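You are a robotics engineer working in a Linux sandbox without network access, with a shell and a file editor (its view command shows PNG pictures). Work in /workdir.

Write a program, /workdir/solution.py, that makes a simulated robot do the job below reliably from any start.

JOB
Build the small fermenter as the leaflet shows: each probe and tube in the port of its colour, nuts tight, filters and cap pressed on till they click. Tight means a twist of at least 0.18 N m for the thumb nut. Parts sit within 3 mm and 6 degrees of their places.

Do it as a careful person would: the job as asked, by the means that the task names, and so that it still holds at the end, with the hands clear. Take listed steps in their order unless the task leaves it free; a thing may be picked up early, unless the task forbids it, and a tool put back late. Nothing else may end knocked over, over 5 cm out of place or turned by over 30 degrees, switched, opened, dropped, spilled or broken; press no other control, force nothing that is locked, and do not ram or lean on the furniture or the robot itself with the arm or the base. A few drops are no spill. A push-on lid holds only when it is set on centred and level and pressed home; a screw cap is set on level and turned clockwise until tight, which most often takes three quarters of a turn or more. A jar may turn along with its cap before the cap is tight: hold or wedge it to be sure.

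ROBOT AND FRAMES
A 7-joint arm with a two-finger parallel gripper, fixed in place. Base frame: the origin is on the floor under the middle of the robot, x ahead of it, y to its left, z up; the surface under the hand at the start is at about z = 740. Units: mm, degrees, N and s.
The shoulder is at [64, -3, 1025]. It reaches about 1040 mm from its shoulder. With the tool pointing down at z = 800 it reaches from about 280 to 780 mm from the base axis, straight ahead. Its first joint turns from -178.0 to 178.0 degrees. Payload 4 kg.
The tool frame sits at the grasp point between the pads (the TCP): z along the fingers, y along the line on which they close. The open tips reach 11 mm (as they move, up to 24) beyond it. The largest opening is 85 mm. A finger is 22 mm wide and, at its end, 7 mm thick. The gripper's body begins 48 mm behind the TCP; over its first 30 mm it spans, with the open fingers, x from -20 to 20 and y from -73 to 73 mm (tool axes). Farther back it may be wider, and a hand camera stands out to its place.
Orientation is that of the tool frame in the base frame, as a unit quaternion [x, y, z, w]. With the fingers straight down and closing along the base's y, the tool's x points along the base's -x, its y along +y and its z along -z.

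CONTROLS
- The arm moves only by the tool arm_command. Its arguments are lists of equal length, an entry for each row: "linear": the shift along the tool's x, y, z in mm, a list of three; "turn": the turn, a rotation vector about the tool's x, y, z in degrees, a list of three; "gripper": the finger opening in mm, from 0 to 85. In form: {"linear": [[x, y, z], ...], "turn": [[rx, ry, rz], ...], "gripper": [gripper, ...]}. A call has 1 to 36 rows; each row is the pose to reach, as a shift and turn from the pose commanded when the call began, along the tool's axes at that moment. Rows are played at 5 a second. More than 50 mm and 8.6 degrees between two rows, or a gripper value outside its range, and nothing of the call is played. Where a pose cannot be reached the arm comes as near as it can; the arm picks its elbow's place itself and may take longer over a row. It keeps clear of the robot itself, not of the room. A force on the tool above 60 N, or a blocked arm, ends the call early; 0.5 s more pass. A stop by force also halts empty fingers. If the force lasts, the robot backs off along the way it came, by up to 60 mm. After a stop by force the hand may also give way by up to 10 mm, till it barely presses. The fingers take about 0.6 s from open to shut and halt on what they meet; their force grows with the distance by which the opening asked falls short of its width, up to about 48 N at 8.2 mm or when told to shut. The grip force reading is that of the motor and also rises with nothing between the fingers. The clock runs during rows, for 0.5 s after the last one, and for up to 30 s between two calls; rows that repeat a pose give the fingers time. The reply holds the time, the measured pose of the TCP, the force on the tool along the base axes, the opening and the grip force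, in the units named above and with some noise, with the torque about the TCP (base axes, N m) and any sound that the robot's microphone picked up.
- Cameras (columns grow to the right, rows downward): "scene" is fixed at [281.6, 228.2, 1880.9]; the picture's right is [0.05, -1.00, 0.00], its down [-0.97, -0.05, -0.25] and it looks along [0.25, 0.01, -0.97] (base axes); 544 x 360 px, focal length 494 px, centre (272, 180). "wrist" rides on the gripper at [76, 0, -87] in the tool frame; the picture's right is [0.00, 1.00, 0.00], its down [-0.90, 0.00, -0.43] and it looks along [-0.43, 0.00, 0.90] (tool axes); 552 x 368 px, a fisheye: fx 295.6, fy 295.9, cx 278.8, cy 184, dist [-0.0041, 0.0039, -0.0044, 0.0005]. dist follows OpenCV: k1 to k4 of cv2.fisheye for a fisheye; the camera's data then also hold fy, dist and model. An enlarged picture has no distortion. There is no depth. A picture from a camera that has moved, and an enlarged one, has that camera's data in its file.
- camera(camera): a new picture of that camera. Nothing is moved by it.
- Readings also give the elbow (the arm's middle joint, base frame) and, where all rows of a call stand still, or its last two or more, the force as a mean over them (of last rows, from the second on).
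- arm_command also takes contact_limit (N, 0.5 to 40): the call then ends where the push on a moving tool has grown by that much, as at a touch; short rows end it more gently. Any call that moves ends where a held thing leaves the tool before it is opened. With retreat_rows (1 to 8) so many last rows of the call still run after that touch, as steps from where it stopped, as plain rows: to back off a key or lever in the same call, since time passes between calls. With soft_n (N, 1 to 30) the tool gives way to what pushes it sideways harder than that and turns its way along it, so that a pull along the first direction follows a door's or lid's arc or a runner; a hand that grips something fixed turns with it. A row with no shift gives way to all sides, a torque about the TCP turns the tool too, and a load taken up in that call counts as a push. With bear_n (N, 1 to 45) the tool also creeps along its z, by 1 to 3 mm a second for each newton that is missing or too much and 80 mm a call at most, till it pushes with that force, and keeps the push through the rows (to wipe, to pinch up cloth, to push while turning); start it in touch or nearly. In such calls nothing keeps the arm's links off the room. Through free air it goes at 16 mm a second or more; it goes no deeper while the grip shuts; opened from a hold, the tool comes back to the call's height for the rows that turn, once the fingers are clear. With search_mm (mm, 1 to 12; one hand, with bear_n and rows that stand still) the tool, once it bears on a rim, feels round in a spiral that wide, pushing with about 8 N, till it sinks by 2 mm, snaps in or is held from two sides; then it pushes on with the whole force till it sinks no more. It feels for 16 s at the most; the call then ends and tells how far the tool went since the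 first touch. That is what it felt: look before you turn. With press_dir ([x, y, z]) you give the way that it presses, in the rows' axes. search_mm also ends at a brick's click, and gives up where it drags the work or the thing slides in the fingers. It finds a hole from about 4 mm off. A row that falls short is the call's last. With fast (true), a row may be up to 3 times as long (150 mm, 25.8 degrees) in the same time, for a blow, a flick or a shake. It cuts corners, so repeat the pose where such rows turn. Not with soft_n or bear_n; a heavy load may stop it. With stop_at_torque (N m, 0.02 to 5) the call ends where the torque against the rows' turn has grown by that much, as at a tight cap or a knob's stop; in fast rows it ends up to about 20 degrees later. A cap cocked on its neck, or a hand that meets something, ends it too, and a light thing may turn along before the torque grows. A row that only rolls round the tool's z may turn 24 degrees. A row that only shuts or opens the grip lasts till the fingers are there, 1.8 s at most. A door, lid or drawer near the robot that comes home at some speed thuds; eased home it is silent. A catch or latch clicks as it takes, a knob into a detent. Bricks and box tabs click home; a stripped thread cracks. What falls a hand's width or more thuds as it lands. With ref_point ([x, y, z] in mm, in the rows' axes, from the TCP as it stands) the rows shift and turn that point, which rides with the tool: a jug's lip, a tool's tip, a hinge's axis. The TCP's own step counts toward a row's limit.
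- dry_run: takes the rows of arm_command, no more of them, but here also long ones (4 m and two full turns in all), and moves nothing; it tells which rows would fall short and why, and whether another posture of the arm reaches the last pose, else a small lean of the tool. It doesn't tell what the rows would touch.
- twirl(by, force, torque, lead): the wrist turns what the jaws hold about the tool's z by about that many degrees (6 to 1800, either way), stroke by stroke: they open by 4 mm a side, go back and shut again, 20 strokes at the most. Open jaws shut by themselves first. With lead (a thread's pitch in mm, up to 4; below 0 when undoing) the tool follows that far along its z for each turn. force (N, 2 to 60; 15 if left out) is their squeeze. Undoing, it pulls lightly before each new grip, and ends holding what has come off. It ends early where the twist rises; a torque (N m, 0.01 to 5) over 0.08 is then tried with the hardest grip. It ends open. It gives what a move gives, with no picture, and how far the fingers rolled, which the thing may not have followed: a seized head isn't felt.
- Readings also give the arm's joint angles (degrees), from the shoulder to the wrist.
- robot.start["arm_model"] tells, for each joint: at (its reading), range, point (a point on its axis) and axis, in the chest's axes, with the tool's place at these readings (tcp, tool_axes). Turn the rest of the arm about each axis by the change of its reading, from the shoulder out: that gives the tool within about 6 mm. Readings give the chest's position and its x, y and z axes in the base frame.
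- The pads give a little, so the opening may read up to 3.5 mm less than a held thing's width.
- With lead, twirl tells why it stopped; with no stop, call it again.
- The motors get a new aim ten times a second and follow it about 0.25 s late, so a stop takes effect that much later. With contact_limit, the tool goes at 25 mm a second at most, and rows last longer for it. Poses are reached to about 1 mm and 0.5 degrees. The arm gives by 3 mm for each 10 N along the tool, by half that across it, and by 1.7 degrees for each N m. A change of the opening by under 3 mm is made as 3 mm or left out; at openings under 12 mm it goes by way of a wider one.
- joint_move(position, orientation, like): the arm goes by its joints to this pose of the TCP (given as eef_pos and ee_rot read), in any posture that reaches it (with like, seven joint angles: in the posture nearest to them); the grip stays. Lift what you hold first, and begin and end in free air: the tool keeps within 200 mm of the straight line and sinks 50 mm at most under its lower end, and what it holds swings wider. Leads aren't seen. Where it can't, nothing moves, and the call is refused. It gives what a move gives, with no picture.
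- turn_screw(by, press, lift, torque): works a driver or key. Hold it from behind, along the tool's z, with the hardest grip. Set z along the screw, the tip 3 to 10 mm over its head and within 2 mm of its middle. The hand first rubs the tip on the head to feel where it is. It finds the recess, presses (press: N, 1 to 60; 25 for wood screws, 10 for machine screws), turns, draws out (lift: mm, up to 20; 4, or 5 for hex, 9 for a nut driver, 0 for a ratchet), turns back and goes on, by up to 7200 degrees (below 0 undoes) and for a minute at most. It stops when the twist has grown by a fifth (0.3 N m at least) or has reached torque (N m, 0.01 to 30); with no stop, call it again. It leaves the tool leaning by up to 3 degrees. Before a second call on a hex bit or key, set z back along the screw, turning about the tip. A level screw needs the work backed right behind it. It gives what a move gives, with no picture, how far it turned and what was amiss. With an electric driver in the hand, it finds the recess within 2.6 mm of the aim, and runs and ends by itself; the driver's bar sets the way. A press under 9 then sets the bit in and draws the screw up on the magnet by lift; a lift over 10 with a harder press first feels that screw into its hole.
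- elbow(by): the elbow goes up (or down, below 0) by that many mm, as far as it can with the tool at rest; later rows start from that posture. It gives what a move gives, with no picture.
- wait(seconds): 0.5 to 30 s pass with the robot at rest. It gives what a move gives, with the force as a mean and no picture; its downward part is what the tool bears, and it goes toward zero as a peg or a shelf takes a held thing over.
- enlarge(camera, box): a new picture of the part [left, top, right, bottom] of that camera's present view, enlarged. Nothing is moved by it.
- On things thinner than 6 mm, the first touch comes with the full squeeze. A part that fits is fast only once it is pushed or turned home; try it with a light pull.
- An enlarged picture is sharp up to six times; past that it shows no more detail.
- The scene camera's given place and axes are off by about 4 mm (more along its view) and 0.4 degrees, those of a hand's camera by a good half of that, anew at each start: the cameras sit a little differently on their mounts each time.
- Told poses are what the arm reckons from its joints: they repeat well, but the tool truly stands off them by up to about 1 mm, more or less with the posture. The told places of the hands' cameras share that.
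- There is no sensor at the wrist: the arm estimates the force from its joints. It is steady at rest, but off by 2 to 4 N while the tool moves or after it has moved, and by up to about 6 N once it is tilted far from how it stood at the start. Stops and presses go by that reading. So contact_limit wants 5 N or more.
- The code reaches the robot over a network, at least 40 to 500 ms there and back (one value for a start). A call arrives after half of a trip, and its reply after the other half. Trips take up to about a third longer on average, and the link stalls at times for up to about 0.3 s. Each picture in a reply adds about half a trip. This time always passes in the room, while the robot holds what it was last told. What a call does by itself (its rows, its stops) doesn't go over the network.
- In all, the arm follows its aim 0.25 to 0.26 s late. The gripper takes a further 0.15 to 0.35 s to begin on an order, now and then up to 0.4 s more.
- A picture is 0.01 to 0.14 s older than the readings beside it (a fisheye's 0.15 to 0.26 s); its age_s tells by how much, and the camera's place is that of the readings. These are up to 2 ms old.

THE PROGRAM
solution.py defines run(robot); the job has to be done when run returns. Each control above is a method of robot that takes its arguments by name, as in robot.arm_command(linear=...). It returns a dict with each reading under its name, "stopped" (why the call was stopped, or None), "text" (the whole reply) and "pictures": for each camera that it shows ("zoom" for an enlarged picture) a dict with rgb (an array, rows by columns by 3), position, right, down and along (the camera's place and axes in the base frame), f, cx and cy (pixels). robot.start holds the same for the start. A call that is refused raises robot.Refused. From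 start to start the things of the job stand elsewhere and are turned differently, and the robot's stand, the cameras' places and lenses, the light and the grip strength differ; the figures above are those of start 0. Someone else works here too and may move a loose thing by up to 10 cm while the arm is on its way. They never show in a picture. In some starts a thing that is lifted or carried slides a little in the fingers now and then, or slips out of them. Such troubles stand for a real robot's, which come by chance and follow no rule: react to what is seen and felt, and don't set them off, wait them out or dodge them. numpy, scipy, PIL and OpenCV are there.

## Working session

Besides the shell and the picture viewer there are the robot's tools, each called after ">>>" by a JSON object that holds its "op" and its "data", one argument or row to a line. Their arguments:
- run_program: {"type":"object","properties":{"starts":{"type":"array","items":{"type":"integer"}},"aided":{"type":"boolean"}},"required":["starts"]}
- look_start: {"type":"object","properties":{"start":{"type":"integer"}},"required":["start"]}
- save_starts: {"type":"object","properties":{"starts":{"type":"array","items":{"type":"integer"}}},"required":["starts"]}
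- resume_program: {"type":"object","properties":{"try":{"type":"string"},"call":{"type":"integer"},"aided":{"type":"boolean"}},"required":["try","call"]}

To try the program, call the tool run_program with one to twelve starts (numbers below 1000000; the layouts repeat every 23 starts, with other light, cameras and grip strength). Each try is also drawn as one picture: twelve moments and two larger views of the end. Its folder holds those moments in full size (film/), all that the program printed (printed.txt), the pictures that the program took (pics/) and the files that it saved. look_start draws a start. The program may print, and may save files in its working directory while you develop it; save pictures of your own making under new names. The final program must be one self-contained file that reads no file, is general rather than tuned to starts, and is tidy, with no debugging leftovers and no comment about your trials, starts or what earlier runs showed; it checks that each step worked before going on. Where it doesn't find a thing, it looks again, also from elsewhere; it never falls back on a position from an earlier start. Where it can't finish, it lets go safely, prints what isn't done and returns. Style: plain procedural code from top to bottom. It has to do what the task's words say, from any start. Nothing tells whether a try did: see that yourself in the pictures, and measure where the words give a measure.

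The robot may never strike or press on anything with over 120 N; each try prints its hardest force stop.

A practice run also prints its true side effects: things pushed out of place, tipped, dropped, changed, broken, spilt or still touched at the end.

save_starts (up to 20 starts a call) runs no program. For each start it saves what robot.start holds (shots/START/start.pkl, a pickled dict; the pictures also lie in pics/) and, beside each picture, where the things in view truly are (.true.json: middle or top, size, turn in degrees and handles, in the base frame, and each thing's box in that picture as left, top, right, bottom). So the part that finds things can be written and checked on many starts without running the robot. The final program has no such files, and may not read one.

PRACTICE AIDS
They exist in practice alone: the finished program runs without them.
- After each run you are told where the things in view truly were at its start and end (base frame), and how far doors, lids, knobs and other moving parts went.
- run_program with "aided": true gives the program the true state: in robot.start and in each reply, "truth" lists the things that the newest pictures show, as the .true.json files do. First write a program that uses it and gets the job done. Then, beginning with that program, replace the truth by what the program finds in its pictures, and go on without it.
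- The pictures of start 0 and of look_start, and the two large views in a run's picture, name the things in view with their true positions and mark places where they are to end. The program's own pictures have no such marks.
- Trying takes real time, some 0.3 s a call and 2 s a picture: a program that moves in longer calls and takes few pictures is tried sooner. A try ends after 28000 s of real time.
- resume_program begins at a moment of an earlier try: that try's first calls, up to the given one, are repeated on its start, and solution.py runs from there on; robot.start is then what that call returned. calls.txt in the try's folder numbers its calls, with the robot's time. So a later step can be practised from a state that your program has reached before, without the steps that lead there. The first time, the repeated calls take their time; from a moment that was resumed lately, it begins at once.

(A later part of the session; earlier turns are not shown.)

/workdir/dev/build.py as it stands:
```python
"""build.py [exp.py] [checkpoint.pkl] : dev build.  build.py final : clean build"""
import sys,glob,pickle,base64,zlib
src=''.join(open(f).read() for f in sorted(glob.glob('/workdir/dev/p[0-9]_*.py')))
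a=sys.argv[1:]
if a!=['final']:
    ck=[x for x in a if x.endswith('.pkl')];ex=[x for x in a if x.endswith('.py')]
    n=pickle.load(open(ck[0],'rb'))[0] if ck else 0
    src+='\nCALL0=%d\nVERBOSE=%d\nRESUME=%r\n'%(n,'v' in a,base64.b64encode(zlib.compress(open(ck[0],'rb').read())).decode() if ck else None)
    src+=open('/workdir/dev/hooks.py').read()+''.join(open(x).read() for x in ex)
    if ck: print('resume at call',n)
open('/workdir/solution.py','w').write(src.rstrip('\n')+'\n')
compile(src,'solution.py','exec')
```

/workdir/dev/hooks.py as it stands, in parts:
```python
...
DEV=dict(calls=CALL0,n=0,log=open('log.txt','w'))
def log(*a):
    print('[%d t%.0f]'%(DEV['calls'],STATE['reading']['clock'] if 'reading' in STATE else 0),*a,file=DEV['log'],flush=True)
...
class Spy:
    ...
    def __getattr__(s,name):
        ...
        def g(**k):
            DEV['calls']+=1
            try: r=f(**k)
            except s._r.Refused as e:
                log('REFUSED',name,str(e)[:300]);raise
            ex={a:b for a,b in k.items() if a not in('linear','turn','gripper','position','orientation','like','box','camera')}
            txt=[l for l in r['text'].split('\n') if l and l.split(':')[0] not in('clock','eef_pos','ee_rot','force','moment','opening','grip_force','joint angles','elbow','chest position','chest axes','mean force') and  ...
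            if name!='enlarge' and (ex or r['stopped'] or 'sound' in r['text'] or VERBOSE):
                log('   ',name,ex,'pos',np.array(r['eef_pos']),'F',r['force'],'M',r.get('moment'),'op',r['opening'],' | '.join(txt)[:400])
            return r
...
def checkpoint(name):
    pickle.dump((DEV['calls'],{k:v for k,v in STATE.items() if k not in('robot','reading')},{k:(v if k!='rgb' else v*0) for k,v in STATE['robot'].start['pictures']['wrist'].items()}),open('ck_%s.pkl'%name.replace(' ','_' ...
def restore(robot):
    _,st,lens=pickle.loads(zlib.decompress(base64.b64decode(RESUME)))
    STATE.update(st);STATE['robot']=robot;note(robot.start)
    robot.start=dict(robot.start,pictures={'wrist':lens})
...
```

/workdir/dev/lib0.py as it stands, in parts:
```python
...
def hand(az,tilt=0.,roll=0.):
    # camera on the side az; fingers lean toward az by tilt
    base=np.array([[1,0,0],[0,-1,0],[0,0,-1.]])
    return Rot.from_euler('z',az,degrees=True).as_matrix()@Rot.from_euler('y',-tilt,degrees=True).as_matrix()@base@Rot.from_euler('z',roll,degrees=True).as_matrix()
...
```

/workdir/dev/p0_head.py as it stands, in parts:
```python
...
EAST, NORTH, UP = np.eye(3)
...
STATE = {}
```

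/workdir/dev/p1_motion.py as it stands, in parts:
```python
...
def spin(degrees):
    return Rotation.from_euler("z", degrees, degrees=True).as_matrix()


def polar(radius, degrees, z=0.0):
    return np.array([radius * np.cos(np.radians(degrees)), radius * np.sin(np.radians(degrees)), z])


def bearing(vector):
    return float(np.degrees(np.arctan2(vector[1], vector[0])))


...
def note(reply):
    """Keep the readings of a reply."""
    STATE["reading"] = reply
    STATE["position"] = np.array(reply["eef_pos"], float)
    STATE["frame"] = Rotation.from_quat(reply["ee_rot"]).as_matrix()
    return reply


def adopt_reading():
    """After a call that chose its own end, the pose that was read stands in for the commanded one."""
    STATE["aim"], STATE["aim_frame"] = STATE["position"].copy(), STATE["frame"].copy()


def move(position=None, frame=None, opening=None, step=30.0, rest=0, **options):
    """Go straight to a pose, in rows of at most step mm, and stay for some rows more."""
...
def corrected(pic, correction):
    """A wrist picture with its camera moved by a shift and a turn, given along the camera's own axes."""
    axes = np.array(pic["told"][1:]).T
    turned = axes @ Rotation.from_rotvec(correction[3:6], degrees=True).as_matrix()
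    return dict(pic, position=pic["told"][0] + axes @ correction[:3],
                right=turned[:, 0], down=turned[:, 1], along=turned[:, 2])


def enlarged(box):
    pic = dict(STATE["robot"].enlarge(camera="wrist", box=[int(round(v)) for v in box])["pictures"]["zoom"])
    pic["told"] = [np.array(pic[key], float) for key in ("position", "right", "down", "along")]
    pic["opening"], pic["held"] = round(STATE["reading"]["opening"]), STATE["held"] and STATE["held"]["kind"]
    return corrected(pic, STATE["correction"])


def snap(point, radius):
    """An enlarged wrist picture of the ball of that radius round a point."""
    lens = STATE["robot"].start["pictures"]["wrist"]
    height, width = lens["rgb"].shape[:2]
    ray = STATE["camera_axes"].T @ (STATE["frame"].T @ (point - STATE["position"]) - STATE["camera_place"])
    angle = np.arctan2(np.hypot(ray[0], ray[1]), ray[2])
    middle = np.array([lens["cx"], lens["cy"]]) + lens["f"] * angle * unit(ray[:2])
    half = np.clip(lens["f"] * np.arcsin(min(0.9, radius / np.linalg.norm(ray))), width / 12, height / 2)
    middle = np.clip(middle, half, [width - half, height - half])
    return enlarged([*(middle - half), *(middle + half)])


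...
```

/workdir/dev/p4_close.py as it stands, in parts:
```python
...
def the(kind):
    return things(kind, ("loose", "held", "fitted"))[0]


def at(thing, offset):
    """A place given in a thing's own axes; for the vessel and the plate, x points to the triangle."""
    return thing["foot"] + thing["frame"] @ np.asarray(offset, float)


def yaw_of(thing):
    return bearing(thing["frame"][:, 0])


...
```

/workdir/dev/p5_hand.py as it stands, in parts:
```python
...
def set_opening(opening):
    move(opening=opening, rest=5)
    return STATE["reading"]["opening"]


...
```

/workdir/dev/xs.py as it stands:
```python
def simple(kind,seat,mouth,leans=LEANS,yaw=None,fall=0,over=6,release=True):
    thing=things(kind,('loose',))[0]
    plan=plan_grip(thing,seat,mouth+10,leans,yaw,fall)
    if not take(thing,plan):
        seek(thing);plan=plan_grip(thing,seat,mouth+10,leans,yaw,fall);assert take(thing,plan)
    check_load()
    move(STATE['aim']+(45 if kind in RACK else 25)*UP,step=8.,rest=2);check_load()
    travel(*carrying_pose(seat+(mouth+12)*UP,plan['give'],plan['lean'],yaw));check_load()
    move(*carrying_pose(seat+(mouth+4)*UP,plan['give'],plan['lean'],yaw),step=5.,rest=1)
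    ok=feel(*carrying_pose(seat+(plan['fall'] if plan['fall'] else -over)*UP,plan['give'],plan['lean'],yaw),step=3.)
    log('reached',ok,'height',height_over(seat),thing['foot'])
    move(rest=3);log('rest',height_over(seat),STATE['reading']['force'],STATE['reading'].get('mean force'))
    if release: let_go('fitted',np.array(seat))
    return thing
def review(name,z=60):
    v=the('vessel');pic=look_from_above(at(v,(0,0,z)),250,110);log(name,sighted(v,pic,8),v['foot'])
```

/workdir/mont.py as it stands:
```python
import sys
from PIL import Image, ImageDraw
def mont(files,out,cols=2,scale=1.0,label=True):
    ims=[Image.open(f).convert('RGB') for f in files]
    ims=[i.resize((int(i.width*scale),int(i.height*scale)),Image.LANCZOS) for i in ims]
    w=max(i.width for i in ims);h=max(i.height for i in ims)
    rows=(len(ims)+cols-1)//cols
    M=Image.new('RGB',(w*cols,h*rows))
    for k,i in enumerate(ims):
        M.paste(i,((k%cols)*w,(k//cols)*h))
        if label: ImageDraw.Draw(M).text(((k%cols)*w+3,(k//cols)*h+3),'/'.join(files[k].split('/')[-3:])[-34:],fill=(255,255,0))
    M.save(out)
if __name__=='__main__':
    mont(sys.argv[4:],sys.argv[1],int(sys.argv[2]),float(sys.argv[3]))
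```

```bash
cd /workdir && d=$(ls -d runs/* | tail -1); echo $d; cat $d/log.txt | cut -c1-260; head -3 $d/calls.txt; tail -1 $d/calls.txt
```

```text
runs/013_start0
[86 t159] plan_grip impeller -> {'cost': 5.7, 'lean': 0.0, 'offset': (0, 0), 'take': 334.3, 'give': 20.0, 'fall': 42.0} 7.7s
[91 t174]   fit f091_001 [ 578.69 -166.    740.  ] d [ 0.36 -0.42  0.  ] tilt [0. 0.] yaw 4.3 s 0.53
[91 t174]   fit f091_002 [ 578.61 -165.96  740.  ] d [-0.09  0.05  0.  ] tilt [0. 0.] yaw 4.1 s 0.47
[93 t175]     arm_command {'contact_limit': 8.0} pos [ 578.4 -166.2  764.2] F [1.1, 0.7, 0.4] M [-0.06, 0.02, 0.11] op 58.4 
[95 t180] set_opening -> 44.0 1.6s
[95 t180] take impeller -> True 11.0s
[96 t180]   fit f096_003 [ 578.   -166.34  739.97] d [-0.42  0.01 -0.03] tilt [0.54 0.1 ] yaw 4.1 s 0.41
[96 t180] check_load -> (True, array([-0.3 ,  0.15, 24.73]), array([  0.36,  -0.19, -57.3 ])) 0.9s
[98 t182]   fit f098_004 [ 578.46 -166.09  765.17] d [ 0.06  0.05 -0.1 ] tilt [0.68 0.04] yaw 4.1 s 0.45
[98 t182] check_load -> (True, array([-0.27,  0.08, 24.83]), array([  0.51,  -0.2 , -57.3 ])) 0.8s
[102 t188]   fit f102_005 [602.65 161.46 901.99] d [-0.46  0.25  0.22] tilt [0.12 0.25] yaw 49.7 s 0.44
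[102 t188] check_load -> (True, array([-0.62, -0.31, 24.61]), array([  0.55,  -0.25, -57.3 ])) 0.9s
[104 t189]     arm_command {'contact_limit': 8.0} pos [603.4 161.4 846. ] F [-2.1, 0.5, 0.3] M [-0.01, -0.46, 0.16] op 44.0 
[104 t195] reached True height 41.38702944629483 [602.85 161.56 821.39]
[105 t196] rest 41.78702944629481 [-2.1, 0.4, 0.3] [-2.06, 0.48, 0.23]
[106 t198] set_opening -> 50.0 1.6s
[112 t206]   fit f112_006 [603.08 161.85 740.  ] d [0.23 0.36 0.  ] tilt [0. 0.] yaw 174.6 s 0.64
[112 t206] imp1 True [603.08 161.85 740.  ]
[112 t206] == checkpoint imp1
[112 t206] plan_grip sleeve -> {'cost': 3.8, 'lean': 0.0, 'offset': (0, 0), 'take': 10.0, 'give': 20.0, 'fall': 21.0} 11.5s
[117 t225]   fit f117_007 [410.63 134.38 740.  ] d [-0.86 -0.76  0.  ] tilt [0. 0.] yaw 0.0 s 0.60
[119 t226]     arm_command {'contact_limit': 8.0} pos [410.3 134.8 767.1] F [0.9, 0.2, 0.0] M [-0.03, 0.06, 0.11] op 32.4 
[121 t231] set_opening -> 17.6 1.5s
[121 t231] take sleeve -> True 12.8s
[122 t231]   fit f122_008 [410.14 134.4  739.51] d [-0.41 -0.46 -0.48] tilt [0.36 0.49] yaw -0.0 s 0.40
[122 t231] check_load -> (True, array([-0.54,  0.35, 27.99]), array([  0.43,  -0.3 , -57.3 ])) 0.9s
[124 t233]   fit f124_009 [411.13 134.39 764.98] d [0.79 0.19 0.47] tilt [0.92 0.54] yaw -0.0 s 0.33
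[124 t233] check_load -> (True, array([ 0.28,  0.31, 27.52]), array([  0.99,  -0.26, -57.29])) 0.8s
[128 t239]   fit f128_010 [602.66 161.68 902.24] d [-0.51 -0.39  0.66] tilt [0.85 0.4 ] yaw 9.9 s 0.33
[128 t239] check_load -> (True, array([-0.33,  0.5 , 26.85]), array([  1.65,  -0.19, -57.28])) 0.9s
[130 t240]     arm_command {'contact_limit': 8.0} pos [602.3 161.9 845.1] F [0.2, -0.9, -0.3] M [0.08, -0.07, 0.01] op 17.6 
[130 t246] reached True height 20.245920729771342 [602.81 161.65 818.25]
[131 t247] rest 20.746644948889866 [0.2, -0.9, -0.4] [0.13, -0.94, -0.29]
[132 t250] set_opening -> 23.6 1.4s
[138 t258]   fit f138_011 [602.93 161.64 740.  ] d [-0.16 -0.2   0.  ] tilt [0. 0.] yaw 174.6 s 0.65
[138 t258] sleeve True [602.93 161.64 740.  ]
[138 t258] == checkpoint sleeve
[138 t258] plan_grip impeller -> {'cost': 1.0, 'lean': 5.0, 'offset': (0, 0), 'take': 385.4, 'give': 20.0, 'fall': 3.0} 1.3s
[143 t266]   fit f143_012 [420.17 414.11 740.  ] d [-0.45 -0.19  0.  ] tilt [0. 0.] yaw 55.4 s 0.55
[143 t266]   fit f143_013 [420.13 414.09 740.  ] d [-0.04 -0.02  0.  ] tilt [0. 0.] yaw 55.4 s 0.49
[145 t268]     arm_command {'contact_limit': 8.0} pos [420.4 414.1 765.5] F [0.6, -0.4, -0.7] M [0.01, 0.02, 0.1] op 58.0 
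[147 t273] set_opening -> 44.0 1.5s
[147 t273] take impeller -> True 8.3s
[148 t273]   fit f148_014 [420.44 414.25 740.6 ] d [0.25 0.29 0.6 ] tilt [0.79 0.39] yaw 55.4 s 0.45
[148 t273] check_load -> (True, array([-2.25, -0.15, 25.  ]), array([  6.04,  -0.03, -56.98])) 0.9s
[150 t275]   fit f150_015 [419.61 414.2  765.14] d [-0.53 -0.35 -0.46] tilt [0.58 0.27] yaw 55.4 s 0.48
[150 t275] check_load -> (True, array([-2.92, -0.06, 25.4 ]), array([  5.81,  -0.02, -57.01])) 1.0s
[154 t281]   fit f154_016 [602.91 161.52 901.78] d [-0.21 -0.05 -0.45] tilt [0.07 0.29] yaw 50.1 s 0.47
[154 t281] check_load -> (True, array([-3.18, -0.09, 25.83]), array([  6.09,  -0.25, -56.97])) 0.8s
[156 t282]     arm_command {'contact_limit': 8.0} pos [603.  161.8 847.3] F [0.0, 0.4, 0.5] M [0.02, -0.05, 0.05] op 44.0 
[156 t288] reached True height 3.2833179959682184 [602.51 161.72 821.28]
[157 t289] rest 3.1833179959683093 [-0.1, 0.5, 0.4] [-0.03, 0.53, 0.51]
[158 t292] set_opening -> 49.6 1.9s
[164 t299]   fit f164_017 [602.76 161.65 740.  ] d [-0.17  0.01  0.  ] tilt [0. 0.] yaw 174.6 s 0.64
[164 t299] imp2 True [602.76 161.65 740.  ]
[164 t299] == checkpoint imp2
[164 t299] plan_grip gasket -> None 0.3s
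1 9.2 s joint_move
2 10.4 s arm_command
3 10.5 s enlarge
163 299.1 s enlarge
```

```bash
cd /workdir && grep REFUSED runs/012_start0/log.txt; sed -i 's/^    if ck: print.*/    if ck: print("resume at call",n)/' dev/build.py && python - <<'E'
s=open('/workdir/dev/hooks.py').read()
s=s.replace("log('REFUSED',name,str(e)[:300]);raise","DEV['calls']-=1;log('REFUSED',name,str(e)[:300]);raise")
open('/workdir/dev/hooks.py','w').write(s)
s=open('/workdir/dev/build.py').read()
s=s.replace("if ck else 0\n","if ck else 0\n    n+=sum(int(x) for x in a if x.lstrip('-').isdigit())\n")
open('/workdir/dev/build.py','w').write(s)
E
cat > dev/x2.py <<'E'
def run(robot):
    robot=Spy(robot);restore(robot)
    v=the('vessel')
    simple('gasket',at(v,(0,0,105)),31,leans=(0,),fall=3);review('gasket',100);checkpoint('gasket')
    simple('plate',at(v,(0,0,110)),40,yaw=yaw_of(v),over=3);review('plate',120);checkpoint('plate')
E
python dev/build.py dev/xs.py dev/x2.py runs/013_start0/ck_imp2.pkl -1
```

```text
[4 t10] REFUSED joint_move it found no way there; nothing moved
resume at call 163
```

>>> {"op": "resume_program", "data": {
  "try": "013_start0",
  "call": 163,
  "aided": true
}}

```text
start 0: the program ran to its end; ended at 390 s after 51 calls; force stops 0; side effects: none; picture: runs/014_start0/film.png
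truly, at the start (base frame, mm): fermenter vessel middle [603.0, 162.0, 808.0], turned -96.0 degrees; stirrer shaft middle [669.0, -58.0, 812.0], turned -92.0 degrees; impeller middle [421.0, 414.0, 749.0], turned 115.0 degrees; impeller middle [579.0, -166.0, 749.0], turned -56.0 degrees; spacer sleeve middle [412.0, 135.0, 750.0], turned -161.0 degrees; gasket ring middle [557.0, -37.0, 754.0], turned -96.0 degrees; head plate middle [619.0, 414.0, 756.0], turned 38.0 degrees; air sparger middle [720.0, 12.0, 811.0], turned -92.0 degrees; harvest tube middle [670.0, -10.0, 803.0], turned -92.0 degrees; acidity probe middle [717.0, -35.0, 801.0], turned -92.0 degrees; oxygen probe middle [716.0, -83.0, 801.0], turned -92.0 degrees; temperature probe middle [715.0, -131.0, 801.0], turned -92.0 degrees; exhaust condenser middle [667.0, -106.0, 793.0], turned -92.0 degrees; stirrer motor middle [632.0, 705.0, 776.0], turned 111.0 degrees; thumb nut middle [398.0, 190.0, 747.0], turned 23.0 degrees; thumb nut middle [480.0, 622.0, 747.0], turned 14.0 degrees
truly, at the end (base frame, mm): fermenter vessel middle [603.0, 162.0, 808.0], turned -96.0 degrees; stirrer shaft middle [603.0, 162.0, 823.0], turned -72.0 degrees; impeller middle [604.0, 162.0, 827.0], turned 110.0 degrees; head plate middle [603.0, 162.0, 866.0], turned -95.0 degrees; air sparger middle [720.0, 12.0, 811.0], turned -92.0 degrees; harvest tube middle [670.0, -10.0, 803.0], turned -92.0 degrees; acidity probe middle [717.0, -35.0, 801.0], turned -92.0 degrees; oxygen probe middle [716.0, -83.0, 801.0], turned -92.0 degrees; temperature probe middle [715.0, -131.0, 801.0], turned -92.0 degrees; exhaust condenser middle [667.0, -106.0, 793.0], turned -92.0 degrees; stirrer motor middle [632.0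, 705.0, 776.0], turned 111.0 degrees; thumb nut middle [398.0, 190.0, 747.0], turned 23.0 degrees; thumb nut middle [480.0, 622.0, 747.0], turned 14.0 degrees; thumb nut middle [381.0, 295.0, 747.0], turned -172.0 degrees; air filter middle [459.0, 494.0, 753.0], turned 14.0 degrees; exhaust filter middle [566.0, 627.0, 753.0], turned 78.0 degrees
```

```bash
cd /workdir && d=$(ls -d runs/* | tail -1); echo $d; cat $d/log.txt | cut -c1-220; python mont.py v/s.png 4 0.6 $(ls $d/f[0-9]*.jpg | head -12)
```

```text
runs/014_start0
[163 t299] plan_grip gasket -> {'cost': 6.9, 'lean': 0.0, 'offset': (0, 59.5), 'take': 80.0, 'give': 20.0, 'fall': 3.0} 0.4s
[168 t309]   fit f168_001 [556.01 -37.44 752.  ] d [ 0.07 -1.45  0.  ] tilt [0. 0.] yaw 0.0 s 0.82
[170 t310]     arm_command {'contact_limit': 8.0} pos [497.3 -27.  775.3] F [0.2, -0.5, -0.6] M [0.03, -0.14, 0.0] op 28.8 
[172 t315] set_opening -> 15.6 1.7s
[172 t315] take gasket -> True 9.2s
[173 t315]   fit f173_002 [554.74 -38.82 751.88] d [-1.13 -1.41 -0.12] tilt [0.07 0.37] yaw 0.0 s 0.83
[173 t315] check_load -> (True, array([-1.33, 58.65, 23.54]), array([  0.29,  -0.07, -57.3 ])) 1.0s
[175 t317]   fit f175_003 [554.51 -38.27 776.86] d [0.1  0.42 0.16] tilt [-0.1   0.02] yaw -0.0 s 0.82
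[175 t317] check_load -> (True, array([-0.89, 58.68, 23.38]), array([ -0.01,  -0.27, -57.3 ])) 0.9s
[179 t327]   fit f179_004 [603.03 160.8  888.16] d [ 0.28 -0.55  0.17] tilt [0.25 0.29] yaw -59.7 s 0.76
[179 t327] check_load -> (True, array([-0.82, 59.3 , 23.2 ]), array([  0.37,  -0.41, -57.3 ])) 1.2s
[181 t329]     arm_command {'contact_limit': 8.0} pos [583.2 217.2 871.6] F [-1.0, 0.5, -0.1] M [0.01, -0.22, 0.09] op 15.6 
[181 t331] reached True height 2.772926104676799 [602.88 161.52 847.77]
[182 t333] rest 3.172926104676776 [-1.0, 0.6, 0.0] [-1.02, 0.59, -0.09]
[183 t335] set_opening -> 21.6 2.3s
[189 t343]   fit f189_005 [603.12 161.74 740.  ] d [0.36 0.09 0.  ] tilt [0. 0.] yaw 174.5 s 0.53
[189 t343] gasket False [602.76 161.65 740.  ]
[189 t343] == checkpoint gasket
[189 t343] plan_grip plate -> {'cost': 0.7, 'lean': 5.0, 'offset': (0, 0), 'take': 73.0, 'give': 300.0, 'fall': 0.0} 0.2s
[193 t351]   fit f193_006 [618.12 413.6  740.  ] d [-0.2  -0.19  0.  ] tilt [0. 0.] yaw -52.4 s 0.83
[195 t352]     arm_command {'contact_limit': 8.0} pos [618.  413.6 781.6] F [0.9, 0.5, -0.1] M [-0.18, -0.06, 0.02] op 44.8 
[197 t357] set_opening -> 28.4 2.7s
[197 t357] take plate -> True 9.1s
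[198 t357]   fit f198_007 [617.62 413.67 740.35] d [-0.46  0.05  0.35] tilt [0.1 0.1] yaw -52.5 s 0.85
[198 t357] check_load -> (True, array([-3.75, -0.41, 41.58]), array([  5.18,  -0.02, -57.07])) 1.0s
[200 t359]   fit f200_008 [617.68 413.51 764.94] d [ 0.15 -0.36  0.08] tilt [0.02 0.09] yaw -52.6 s 0.85
[200 t359] check_load -> (True, array([-4.05, -0.16, 41.47]), array([  5.15,  -0.1 , -57.07])) 0.9s
[204 t369]   fit f204_009 [603.01 160.41 901.3 ] d [ 0.43 -1.1  -0.03] tilt [ 0.04 -0.11] yaw 174.7 s 0.73
[204 t369] check_load -> (True, array([-2.89,  0.03, 41.6 ]), array([  5.13,  -0.21, -57.07])) 1.0s
[206 t371]     arm_command {'contact_limit': 8.0} pos [602.1 162.1 892.1] F [-0.4, 0.1, -3.0] M [-0.01, -0.15, 0.0] op 28.4 stopped in row 16: the force on the tool changed by as much as was asked; the commanded pose now
[206 t375] reached False height 0.4018834037393617 [602.5  161.48 850.4 ]
[207 t376] rest 0.4018834037393617 [-0.7, 0.0, -3.5] [-0.6, -0.05, -3.29]
[208 t379] set_opening -> 36.4 2.3s
[214 t389]   fit f214_010 [603.08 161.65 740.  ] d [ 0.32 -0.    0.  ] tilt [0. 0.] yaw 174.5 s 0.49
[214 t389] plate False [602.76 161.65 740.  ]
[214 t389] == checkpoint plate
```

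View /workdir/v/s.png

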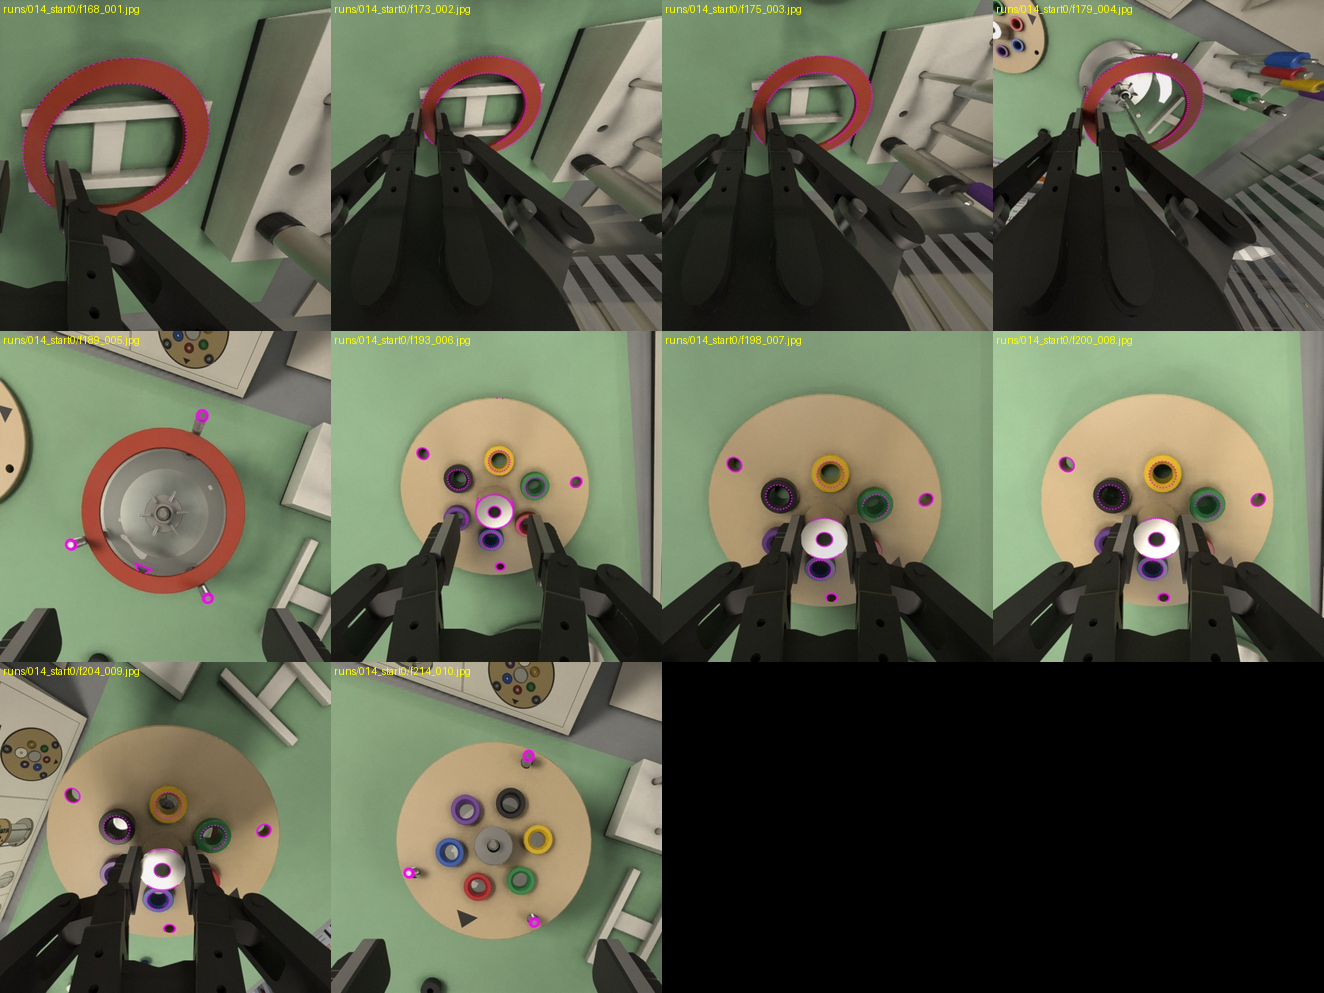

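```bash
cd /workdir && python - <<'E'
s=open('/workdir/dev/p1_motion.py').read()
s=s.replace('''    pic = dict(STATE["robot"].enlarge(camera="wrist", box=[int(round(v)) for v in box])["pictures"]["zoom"])
''','''    pic = dict(note(STATE["robot"].enlarge(camera="wrist", box=[int(round(v)) for v in box]))["pictures"]["zoom"])
''')
open('/workdir/dev/p1_motion.py','w').write(s)
E
cat > dev/x2.py <<'E'
def side(name,p,r=30):
    pic=snap(p,r);cv2.imwrite('g%03d_%s.jpg'%(DEV['calls'],name),pic['rgb'][...,::-1]);A=STATE['frame'].T
    log('cam',A@(pic['told'][0]-STATE['position']),STATE['position'])
def run(robot):
    robot=Spy(robot);restore(robot)
    v=the('vessel')
    seat=at(v,polar(72,50,120))
    t=simple('nut',seat,16,leans=(0,),over=0,release=False)
    side('on',seat+10*UP);side('on',seat+10*UP);checkpoint('nuton')
    for i in range(3):
        r=note(robot.twirl(by=360,force=20,torque=0.25,lead=1.25));adopt_reading();log(r['text'].replace('\n',' | '))
        side('tw',seat+10*UP)
E
python dev/build.py dev/xs.py dev/x2.py runs/014_start0/ck_plate.pkl
```

```text
resume at call 214
```

>>> {"op": "resume_program", "data": {
  "try": "014_start0",
  "call": 214,
  "aided": true
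}}

```text
start 0: the program crashed; ended at 396 s after 4 calls; force stops 0; side effects: none; picture: runs/015_start0/film.png
truly, at the start (base frame, mm): fermenter vessel middle [603.0, 162.0, 808.0], turned -96.0 degrees; stirrer shaft middle [669.0, -58.0, 812.0], turned -92.0 degrees; impeller middle [421.0, 414.0, 749.0], turned 115.0 degrees; impeller middle [579.0, -166.0, 749.0], turned -56.0 degrees; spacer sleeve middle [412.0, 135.0, 750.0], turned -161.0 degrees; gasket ring middle [557.0, -37.0, 754.0], turned -96.0 degrees; head plate middle [619.0, 414.0, 756.0], turned 38.0 degrees; air sparger middle [720.0, 12.0, 811.0], turned -92.0 degrees; harvest tube middle [670.0, -10.0, 803.0], turned -92.0 degrees; acidity probe middle [717.0, -35.0, 801.0], turned -92.0 degrees; oxygen probe middle [716.0, -83.0, 801.0], turned -92.0 degrees; temperature probe middle [715.0, -131.0, 801.0], turned -92.0 degrees; exhaust condenser middle [667.0, -106.0, 793.0], turned -92.0 degrees; stirrer motor middle [632.0, 705.0, 776.0], turned 111.0 degrees; thumb nut middle [398.0, 190.0, 747.0], turned 23.0 degrees; thumb nut middle [480.0, 622.0, 747.0], turned 14.0 degrees
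truly, at the end (base frame, mm): fermenter vessel middle [603.0, 162.0, 808.0], turned -96.0 degrees; impeller middle [603.0, 162.0, 789.0], turned -10.0 degrees; head plate middle [603.0, 162.0, 866.0], turned -95.0 degrees; air sparger middle [720.0, 12.0, 811.0], turned -92.0 degrees; harvest tube middle [670.0, -10.0, 803.0], turned -92.0 degrees; acidity probe middle [717.0, -35.0, 801.0], turned -92.0 degrees; oxygen probe middle [716.0, -83.0, 801.0], turned -92.0 degrees; temperature probe middle [715.0, -131.0, 801.0], turned -92.0 degrees; exhaust condenser middle [667.0, -106.0, 793.0], turned -92.0 degrees; stirrer motor middle [632.0, 705.0, 776.0], turned 111.0 degrees; thumb nut middle [398.0, 190.0, 747.0], turned 23.0 degrees; thumb nut middle [480.0, 622.0, 747.0], turned 14.0 degrees; thumb nut middle [381.0, 295.0, 747.0], turned -172.0 degrees; air filter middle [459.0, 494.0, 753.0], turned 14.0 degrees; exhaust filter middle [566.0, 627.0, 753.0], turned 78.0 degrees; gasket rest middle [556.0, -37.0, 746.0], turned -96.0 degrees
Traceback (most recent call last):
  File "solution.py", line 1103, in run
    t=simple('nut',seat,16,leans=(0,),over=0,release=False)
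  File "solution.py", line 1083, in simple
    if not take(thing,plan):
           ~~~~^^^^^^^^^^^^
  File "solution.py", line 1073, in g
    t=time.time();r=f(*a,**k);log(name,*[x['kind'] if isinstance(x,dict) and 'kind' in x else x for x in a if isinstance(x,str) or isinstance(x,dict) and 'kind' in x],'->',show(r),'%.1fs'%(time.time()-t));return r
                    ~^^^^^^^^
  File "solution.py", line 935, in take
    if not sighted(thing, snap_of(thing, 14), 10, turned=kind == "impeller"):
                          ~~~~~~~^^^^^^^^^^^
  File "solution.py", line 768, in snap_of
    return snap(at(thing, (0, 0, 0.6 * height_of(kind))), max(radius_of(kind), 0.35 * height_of(kind)) + margin)
  File "solution.py", line 301, in snap
    return enlarged([*(middle - half), *(middle + half)])
  File "solution.py", line 1061, in enlarged
    p=_enl(box)
  File "solution.py", line 286, in enlarged
    pic = dict(note(STATE["robot"].enlarge(camera="wrist", box=[int(round(v)) for v in box]))["pictures"]["zoom"])
               ~~~~^^^^^^^^^^^^^^^^^^^^^^^^^^^^^^^^^^^^^^^^^^^^^^^^^^^^^^^^^^^^^^^^^^^^^^^^^^
  File "solution.py", line 209, in note
    STATE["position"] = np.array(reply["eef_pos"], float)
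                                 ~~~~~^^^^^^^^^^^
KeyError: 'eef_pos'
```

```bash
cd /workdir && d=$(ls -d runs/* | tail -1); echo $d; cat $d/log.txt | grep -v "    twirl" | cut -c1-700; python mont.py v/s.png 3 0.6 $(ls $d/f[0-9]*.jpg | tail -2) $(ls $d/g*.jpg | tail -4)
```

```text
runs/015_start0
[214 t389] plan_grip nut -> {'cost': 2.4, 'lean': 0.0, 'offset': (0, 0), 'take': 30.0, 'give': 10.0, 'fall': 0.0} 0.4sls: cannot access 'runs/015_start0/f[0-9]*.jpg': No such file or directory
ls: cannot access 'runs/015_start0/g*.jpg': No such file or directory
Traceback (most recent call last):
  File "/workdir/mont.py", line 14, in <module>
    mont(sys.argv[4:],sys.argv[1],int(sys.argv[2]),float(sys.argv[3]))
    ~~~~^^^^^^^^^^^^^^^^^^^^^^^^^^^^^^^^^^^^^^^^^^^^^^^^^^^^^^^^^^^^^^
  File "/workdir/mont.py", line 6, in mont
    w=max(i.width for i in ims);h=max(i.height for i in ims)
ValueError: max() iterable argument is empty
```

View /workdir/v/s.png

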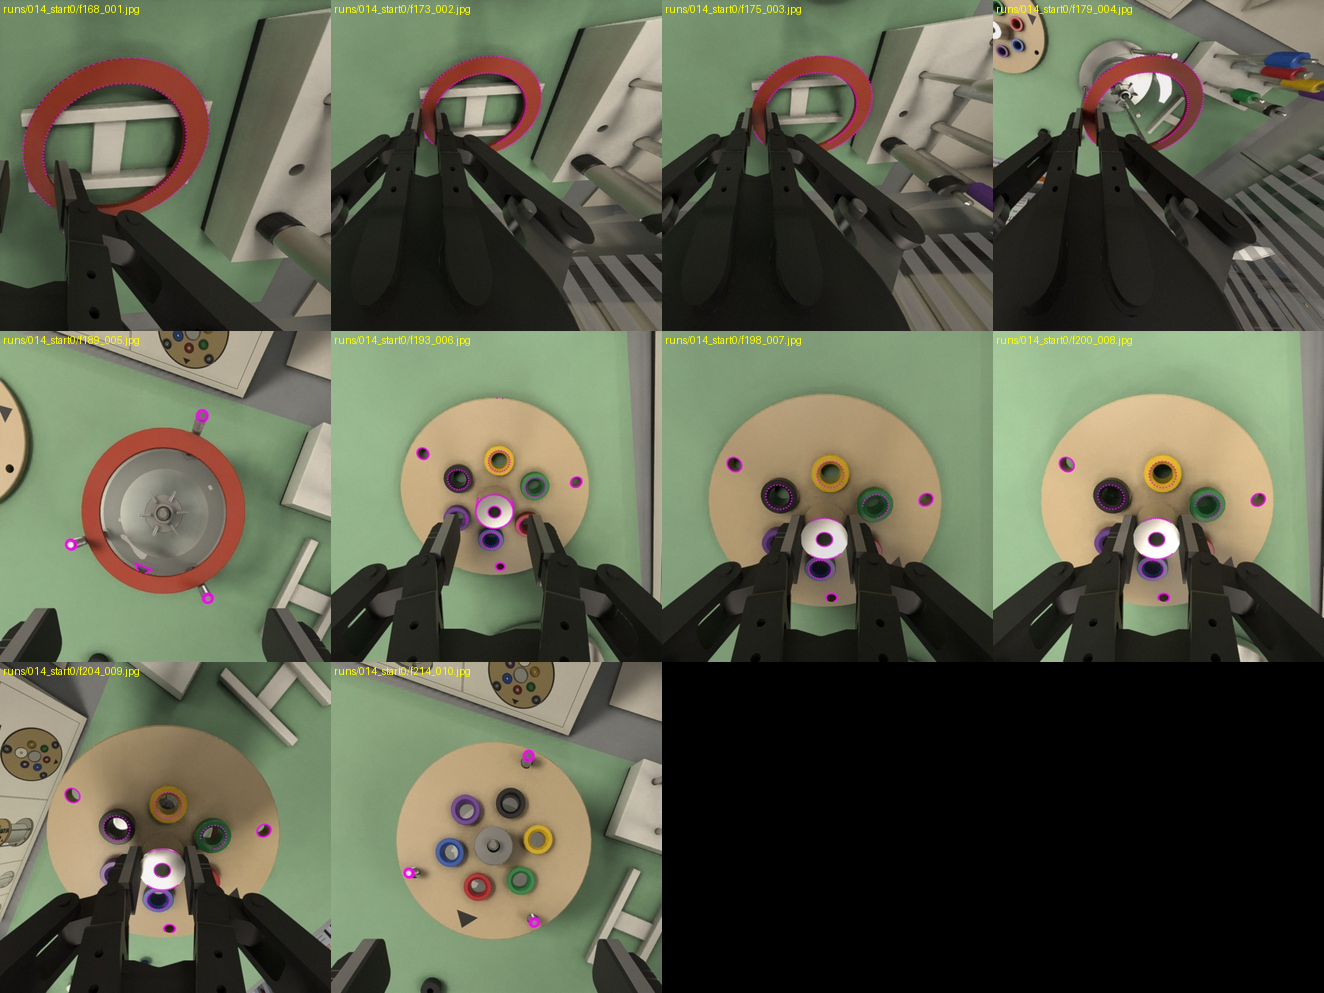

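```bash
cd /workdir && python - <<'E'
s=open('/workdir/dev/p1_motion.py').read()
a=s.index('def enlarged');b=s.index('def snap')
s=s[:a]+'''def enlarged(box):
    """An enlarged wrist picture; the camera's place in it also gives the newest pose of the hand."""
    pic = dict(STATE["robot"].enlarge(camera="wrist", box=[int(round(v)) for v in box])["pictures"]["zoom"])
    pic["told"] = [np.array(pic[key], float) for key in ("position", "right", "down", "along")]
    pic["opening"], pic["held"] = round(STATE["reading"]["opening"]), STATE["held"] and STATE["held"]["kind"]
    STATE["frame"] = Rotation.from_matrix(np.array(pic["told"][1:]).T @ STATE["camera_axes"].T).as_matrix()
    STATE["position"] = pic["told"][0] - STATE["frame"] @ STATE["camera_place"]
    return corrected(pic, STATE["correction"])


'''+s[b:]
open('/workdir/dev/p1_motion.py','w').write(s)
E
python dev/build.py dev/xs.py dev/x2.py runs/014_start0/ck_plate.pkl
```

```text
resume at call 214
```

>>> {"op": "resume_program", "data": {
  "try": "014_start0",
  "call": 214,
  "aided": true
}}

```text
start 0: the program ran to its end; ended at 502 s after 26 calls; force stops 0; side effects: none; picture: runs/016_start0/film.png
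truly, at the start (base frame, mm): fermenter vessel middle [603.0, 162.0, 808.0], turned -96.0 degrees; stirrer shaft middle [669.0, -58.0, 812.0], turned -92.0 degrees; impeller middle [421.0, 414.0, 749.0], turned 115.0 degrees; impeller middle [579.0, -166.0, 749.0], turned -56.0 degrees; spacer sleeve middle [412.0, 135.0, 750.0], turned -161.0 degrees; gasket ring middle [557.0, -37.0, 754.0], turned -96.0 degrees; head plate middle [619.0, 414.0, 756.0], turned 38.0 degrees; air sparger middle [720.0, 12.0, 811.0], turned -92.0 degrees; harvest tube middle [670.0, -10.0, 803.0], turned -92.0 degrees; acidity probe middle [717.0, -35.0, 801.0], turned -92.0 degrees; oxygen probe middle [716.0, -83.0, 801.0], turned -92.0 degrees; temperature probe middle [715.0, -131.0, 801.0], turned -92.0 degrees; exhaust condenser middle [667.0, -106.0, 793.0], turned -92.0 degrees; stirrer motor middle [632.0, 705.0, 776.0], turned 111.0 degrees; thumb nut middle [398.0, 190.0, 747.0], turned 23.0 degrees; thumb nut middle [480.0, 622.0, 747.0], turned 14.0 degrees
truly, at the end (base frame, mm): fermenter vessel middle [603.0, 162.0, 808.0], turned -95.0 degrees; head plate middle [603.0, 161.0, 866.0], turned -95.0 degrees; harvest tube middle [670.0, -10.0, 803.0], turned -92.0 degrees; acidity probe middle [717.0, -35.0, 801.0], turned -92.0 degrees; oxygen probe middle [716.0, -83.0, 801.0], turned -92.0 degrees; temperature probe middle [715.0, -131.0, 801.0], turned -92.0 degrees; exhaust condenser middle [667.0, -106.0, 793.0], turned -92.0 degrees; stirrer motor middle [632.0, 705.0, 776.0], turned 111.0 degrees; thumb nut middle [552.0, 111.0, 871.0], turned -5.0 degrees; thumb nut middle [480.0, 622.0, 747.0], turned 14.0 degrees; thumb nut middle [381.0, 295.0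, 747.0], turned -172.0 degrees; air filter middle [459.0, 494.0, 753.0], turned 14.0 degrees; exhaust filter middle [566.0, 627.0, 753.0], turned 78.0 degrees; tube cap middle [327.0, 58.0, 749.0], turned -109.0 degrees; gasket rest middle [556.0, -37.0, 746.0], turned -96.0 degrees; probe holder middle [693.0, -58.0, 758.0], turned -92.0 degrees
```

```bash
cd /workdir && d=$(ls -d runs/* | tail -1); echo $d; cat $d/log.txt | grep -v "    twirl" | cut -c1-700; python mont.py v/s.png 3 0.6 $(ls $d/f[0-9]*.jpg | tail -2) $(ls $d/g*.jpg | tail -4)
```

```text
runs/016_start0
[214 t389] plan_grip nut -> {'cost': 2.4, 'lean': 0.0, 'offset': (0, 0), 'take': 30.0, 'give': 10.0, 'fall': 0.0} 0.4s
[218 t396]   fit f218_001 [397.27 190.09 740.  ] d [-0.61 -0.85  0.  ] tilt [0. 0.] yaw 0.0 s 0.51
[220 t397]     arm_command {'contact_limit': 8.0} pos [397.5 190.  766.9] F [-1.3, 1.3, -0.3] M [-0.13, -0.4, 0.04] op 39.6 
[222 t402] set_opening -> 25.6 1.6s
[222 t402] take nut -> True 7.6s
[223 t402]   fit f223_002 [397.23 189.98 740.12] d [-0.13  0.05  0.12] tilt [1.05 0.53] yaw -0.0 s 0.51
[223 t402] check_load -> (True, array([-0.02, -0.35, 27.08]), array([  1.17,   0.24, -57.29])) 0.9s
[225 t404]   fit f225_003 [396.16 189.42 764.86] d [-0.67 -0.71 -0.56] tilt [1.3  0.87] yaw -0.0 s 0.56
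[225 t404] check_load -> (True, array([-0.44, -0.45, 27.44]), array([  1.56,   0.09, -57.28])) 0.8s
[229 t409]   fit f229_004 [551.02 110.11 887.99] d [-0.37 -0.72 -0.47] tilt [0.27 0.08] yaw -20.0 s 0.53
[229 t409] check_load -> (True, array([-0.66, -0.2 , 27.64]), array([  1.79,   0.01, -57.27])) 0.9s
[231 t411]     arm_command {'contact_limit': 8.0} pos [551.  111.4 894.6] F [-0.8, -0.6, -0.7] M [0.05, -0.21, 0.02] op 25.6 stopped in row 7: the force on the tool changed by as much as was asked; the commanded pose now lies on the row's line, as far along as the tool got
[231 t413] reached False height 6.950591320737885 [551.24 111.68 866.95]
[232 t414] rest 6.950591320737885 [-0.7, -0.8, -1.1] [-0.7, -0.77, -0.96]
[233 t414] cam [ 75.8    0.05 -87.9 ] [550.87 111.07 894.6 ]
[234 t414] cam [ 75.8    0.05 -87.9 ] [550.88 111.06 894.6 ]
[234 t414] == checkpoint nuton
[235 t437] clock: 437.4 | eef_pos: [550.5, 111.3, 893.8] | ee_rot: [-0.09, 0.996, -0.002, 0.014] | force: [0.0, -0.9, -0.1] | mean force: [0.27, -0.58, -0.03] | moment: [0.12, -0.07, 0.0] | opening: 38.0 | grip_force: 0.0 | joint angles: [40.6, 39.1, 45.9, 91.1, -30.9, 61.4, -156.5] | elbow: [269.0, 170.0, 1348.1] | chest position: [-0.1, -0.0, 1024.7] | chest axes: [[1.0, 0.0, 0.0], [0.0, 1.0, 0.0], [0.0, 0.0, 1.0]] | fingers rolled: 360.0 | strokes: 3
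[236 t437] cam [ 75.8    0.05 -87.9 ] [550.69 111.37 893.67]
[237 t470] clock: 470.0 | eef_pos: [551.0, 111.8, 892.6] | ee_rot: [-0.088, 0.996, -0.008, 0.014] | force: [-0.6, 1.3, -1.5] | mean force: [-0.52, 1.43, -1.44] | moment: [-0.27, -0.14, 0.05] | opening: 38.0 | grip_force: 0.2 | joint angles: [40.8, 39.3, 45.6, 90.9, -30.1, 61.2, -157.6] | elbow: [269.1, 171.0, 1348.0] | chest position: [-0.1, -0.0, 1024.7] | chest axes: [[1.0, 0.0, 0.0], [0.0, 1.0, 0.0], [0.0, 0.0, 1.0]] | fingers rolled: 360.0 | strokes: 3
[238 t470] cam [ 75.8    0.05 -87.9 ] [550.98 111.49 892.57]
[239 t502] clock: 501.9 | eef_pos: [551.0, 112.0, 891.8] | ee_rot: [-0.085, 0.996, -0.011, 0.013] | force: [-0.7, -0.7, -0.1] | mean force: [-0.72, -0.77, 0.01] | moment: [0.08, -0.21, 0.03] | opening: 38.0 | grip_force: 0.0 | joint angles: [40.9, 39.4, 45.6, 90.8, -29.7, 61.1, -158.3] | elbow: [269.1, 172.0, 1346.8] | chest position: [-0.1, -0.0, 1024.7] | chest axes: [[1.0, 0.0, 0.0], [0.0, 1.0, 0.0], [0.0, 0.0, 1.0]] | fingers rolled: 360.0 | strokes: 3
[240 t502] cam [ 75.8    0.05 -87.9 ] [551.12 111.65 891.58]
```

```bash
cd /workdir && cat > dev/x2.py <<'E'
def short(r): return ' | '.join(l for l in r['text'].split('\n') if l.split(':')[0] not in('force','opening','grip_force','elbow','chest position','chest axes'))
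def run(robot):
    robot=Spy(robot);restore(robot);adopt_reading()
    v=the('vessel')
    seat=at(v,polar(72,50,120))
    t0=time.time()
    for i in range(3):
        r=note(robot.twirl(by=1800,force=20,torque=0.26,lead=1.0));adopt_reading();log(short(r),time.time()-t0,list(r.keys()))
        if r['stopped'] or r.get('fingers rolled',0)<1700:break
    STATE['opening']=38.
    pic=snap(seat+10*UP,30);cv2.imwrite('g1.jpg',pic['rgb'][...,::-1]);checkpoint('tight')
    set_opening(10)
    p,F=STATE['aim'],STATE['aim_frame']
    for a in range(1,7):
        move(p,spin(-1.5*a)@F,rest=3);log(a,STATE['reading']['moment'],bearing(STATE['frame'][:,0])-bearing(F[:,0]))
        if abs(STATE['reading']['moment'][2])>.45:break
    set_opening(38)
    STATE['held'].update(where='fitted',foot=seat);STATE['held']=None
    move(STATE['aim']+30*UP);review('nut',120)
E
python dev/build.py dev/xs.py dev/x2.py runs/016_start0/ck_nuton.pkl 6
```

```text
resume at call 240
```

>>> {"op": "resume_program", "data": {
  "try": "016_start0",
  "call": 239,
  "aided": true
}}

```text
start 0: the program ran to its end; ended at 603 s after 16 calls; force stops 0; side effects: none; picture: runs/017_start0/film.png
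truly, at the start (base frame, mm): fermenter vessel middle [603.0, 162.0, 808.0], turned -96.0 degrees; stirrer shaft middle [669.0, -58.0, 812.0], turned -92.0 degrees; impeller middle [421.0, 414.0, 749.0], turned 115.0 degrees; impeller middle [579.0, -166.0, 749.0], turned -56.0 degrees; spacer sleeve middle [412.0, 135.0, 750.0], turned -161.0 degrees; gasket ring middle [557.0, -37.0, 754.0], turned -96.0 degrees; head plate middle [619.0, 414.0, 756.0], turned 38.0 degrees; air sparger middle [720.0, 12.0, 811.0], turned -92.0 degrees; harvest tube middle [670.0, -10.0, 803.0], turned -92.0 degrees; acidity probe middle [717.0, -35.0, 801.0], turned -92.0 degrees; oxygen probe middle [716.0, -83.0, 801.0], turned -92.0 degrees; temperature probe middle [715.0, -131.0, 801.0], turned -92.0 degrees; exhaust condenser middle [667.0, -106.0, 793.0], turned -92.0 degrees; stirrer motor middle [632.0, 705.0, 776.0], turned 111.0 degrees; thumb nut middle [398.0, 190.0, 747.0], turned 23.0 degrees; thumb nut middle [480.0, 622.0, 747.0], turned 14.0 degrees
truly, at the end (base frame, mm): fermenter vessel middle [603.0, 162.0, 808.0], turned -95.0 degrees; stirrer shaft middle [603.0, 162.0, 823.0], turned -71.0 degrees; impeller middle [604.0, 162.0, 827.0], turned 110.0 degrees; head plate middle [603.0, 161.0, 866.0], turned -95.0 degrees; air sparger middle [720.0, 12.0, 811.0], turned -92.0 degrees; harvest tube middle [670.0, -10.0, 803.0], turned -92.0 degrees; acidity probe middle [717.0, -35.0, 801.0], turned -92.0 degrees; oxygen probe middle [716.0, -83.0, 801.0], turned -92.0 degrees; temperature probe middle [715.0, -131.0, 801.0], turned -92.0 degrees; exhaust condenser middle [667.0, -106.0, 793.0], turned -92.0 degrees; stirrer motor middle [632.0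, 705.0, 776.0], turned 111.0 degrees; thumb nut middle [552.0, 111.0, 868.0], turned 145.0 degrees; thumb nut middle [480.0, 622.0, 747.0], turned 14.0 degrees; thumb nut middle [381.0, 295.0, 747.0], turned -172.0 degrees; air filter middle [459.0, 494.0, 753.0], turned 14.0 degrees; exhaust filter middle [566.0, 627.0, 753.0], turned 78.0 degrees
```

```bash
cd /workdir && d=$(ls -d runs/* | tail -1); echo $d; cat $d/log.txt | grep -v "    twirl" | cut -c1-900; cat $d/printed.txt | tail -5
```

```text
runs/017_start0
[241 t574] clock: 574.3 | eef_pos: [551.6, 112.0, 889.4] | ee_rot: [0.092, 0.996, -0.014, 0.012] | mean force: [-0.34, -0.13, -1.44] | moment: [-0.06, -0.25, -0.18] | joint angles: [43.7, 41.8, 50.9, 90.3, -33.3, 63.4, -175.9] | fingers rolled: 920.0 | strokes: 6 118.4880895614624 ['stopped', 'text', 'clock', 'eef_pos', 'ee_rot', 'force', 'mean force', 'moment', 'opening', 'grip_force', 'joint angles', 'elbow', 'chest position', 'chest axes', 'fingers rolled', 'strokes', 'truth', 'pictures']
[242 t574] == checkpoint tight
[243 t577] set_opening -> 25.2 5.2s
[244 t578] 1 [0.1, -0.39, 0.06] -1.5052000666869958
[245 t580] 2 [0.13, -0.43, 0.06] -2.99880120084984
[246 t581] 3 [0.04, -0.23, -0.01] -4.2664844040871515
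[247 t583] 4 [0.02, -0.09, -0.08] -6.016429548291427
[248 t584] 5 [-0.19, 0.01, -0.01] -7.280284124906274
[249 t586] 6 [0.08, -0.15, -0.01] -8.561316692159295
[250 t588] set_opening -> 38.0 2.5s
[256 t603]   fit f256_001 [602.77 161.69 740.  ] d [0.01 0.04 0.  ] tilt [0. 0.] yaw 174.5 s 0.51
[256 t603] nut False [602.76 161.65 740.  ]
```

```bash
cd /workdir && stat -c '%y %n' runs/011_*/calls.txt | sort | cut -c12-19,36-; cat runs/017_start0/calls.txt | sed -n 238,243p
```

```text
00:00:00 runs/011_start1/calls.txt
00:00:00 runs/011_start11/calls.txt
00:00:00 runs/011_start13/calls.txt
00:00:00 runs/011_start16/calls.txt
00:00:00 runs/011_start19/calls.txt
00:00:00 runs/011_start2/calls.txt
00:00:00 runs/011_start3/calls.txt
00:00:00 runs/011_start4/calls.txt
00:00:00 runs/011_start5/calls.txt
00:00:00 runs/011_start7/calls.txt
238 470.1 s enlarge
239 501.9 s twirl
240 574.3 s twirl
241 574.4 s enlarge
242 576.9 s arm_command
243 578.4 s arm_command
```

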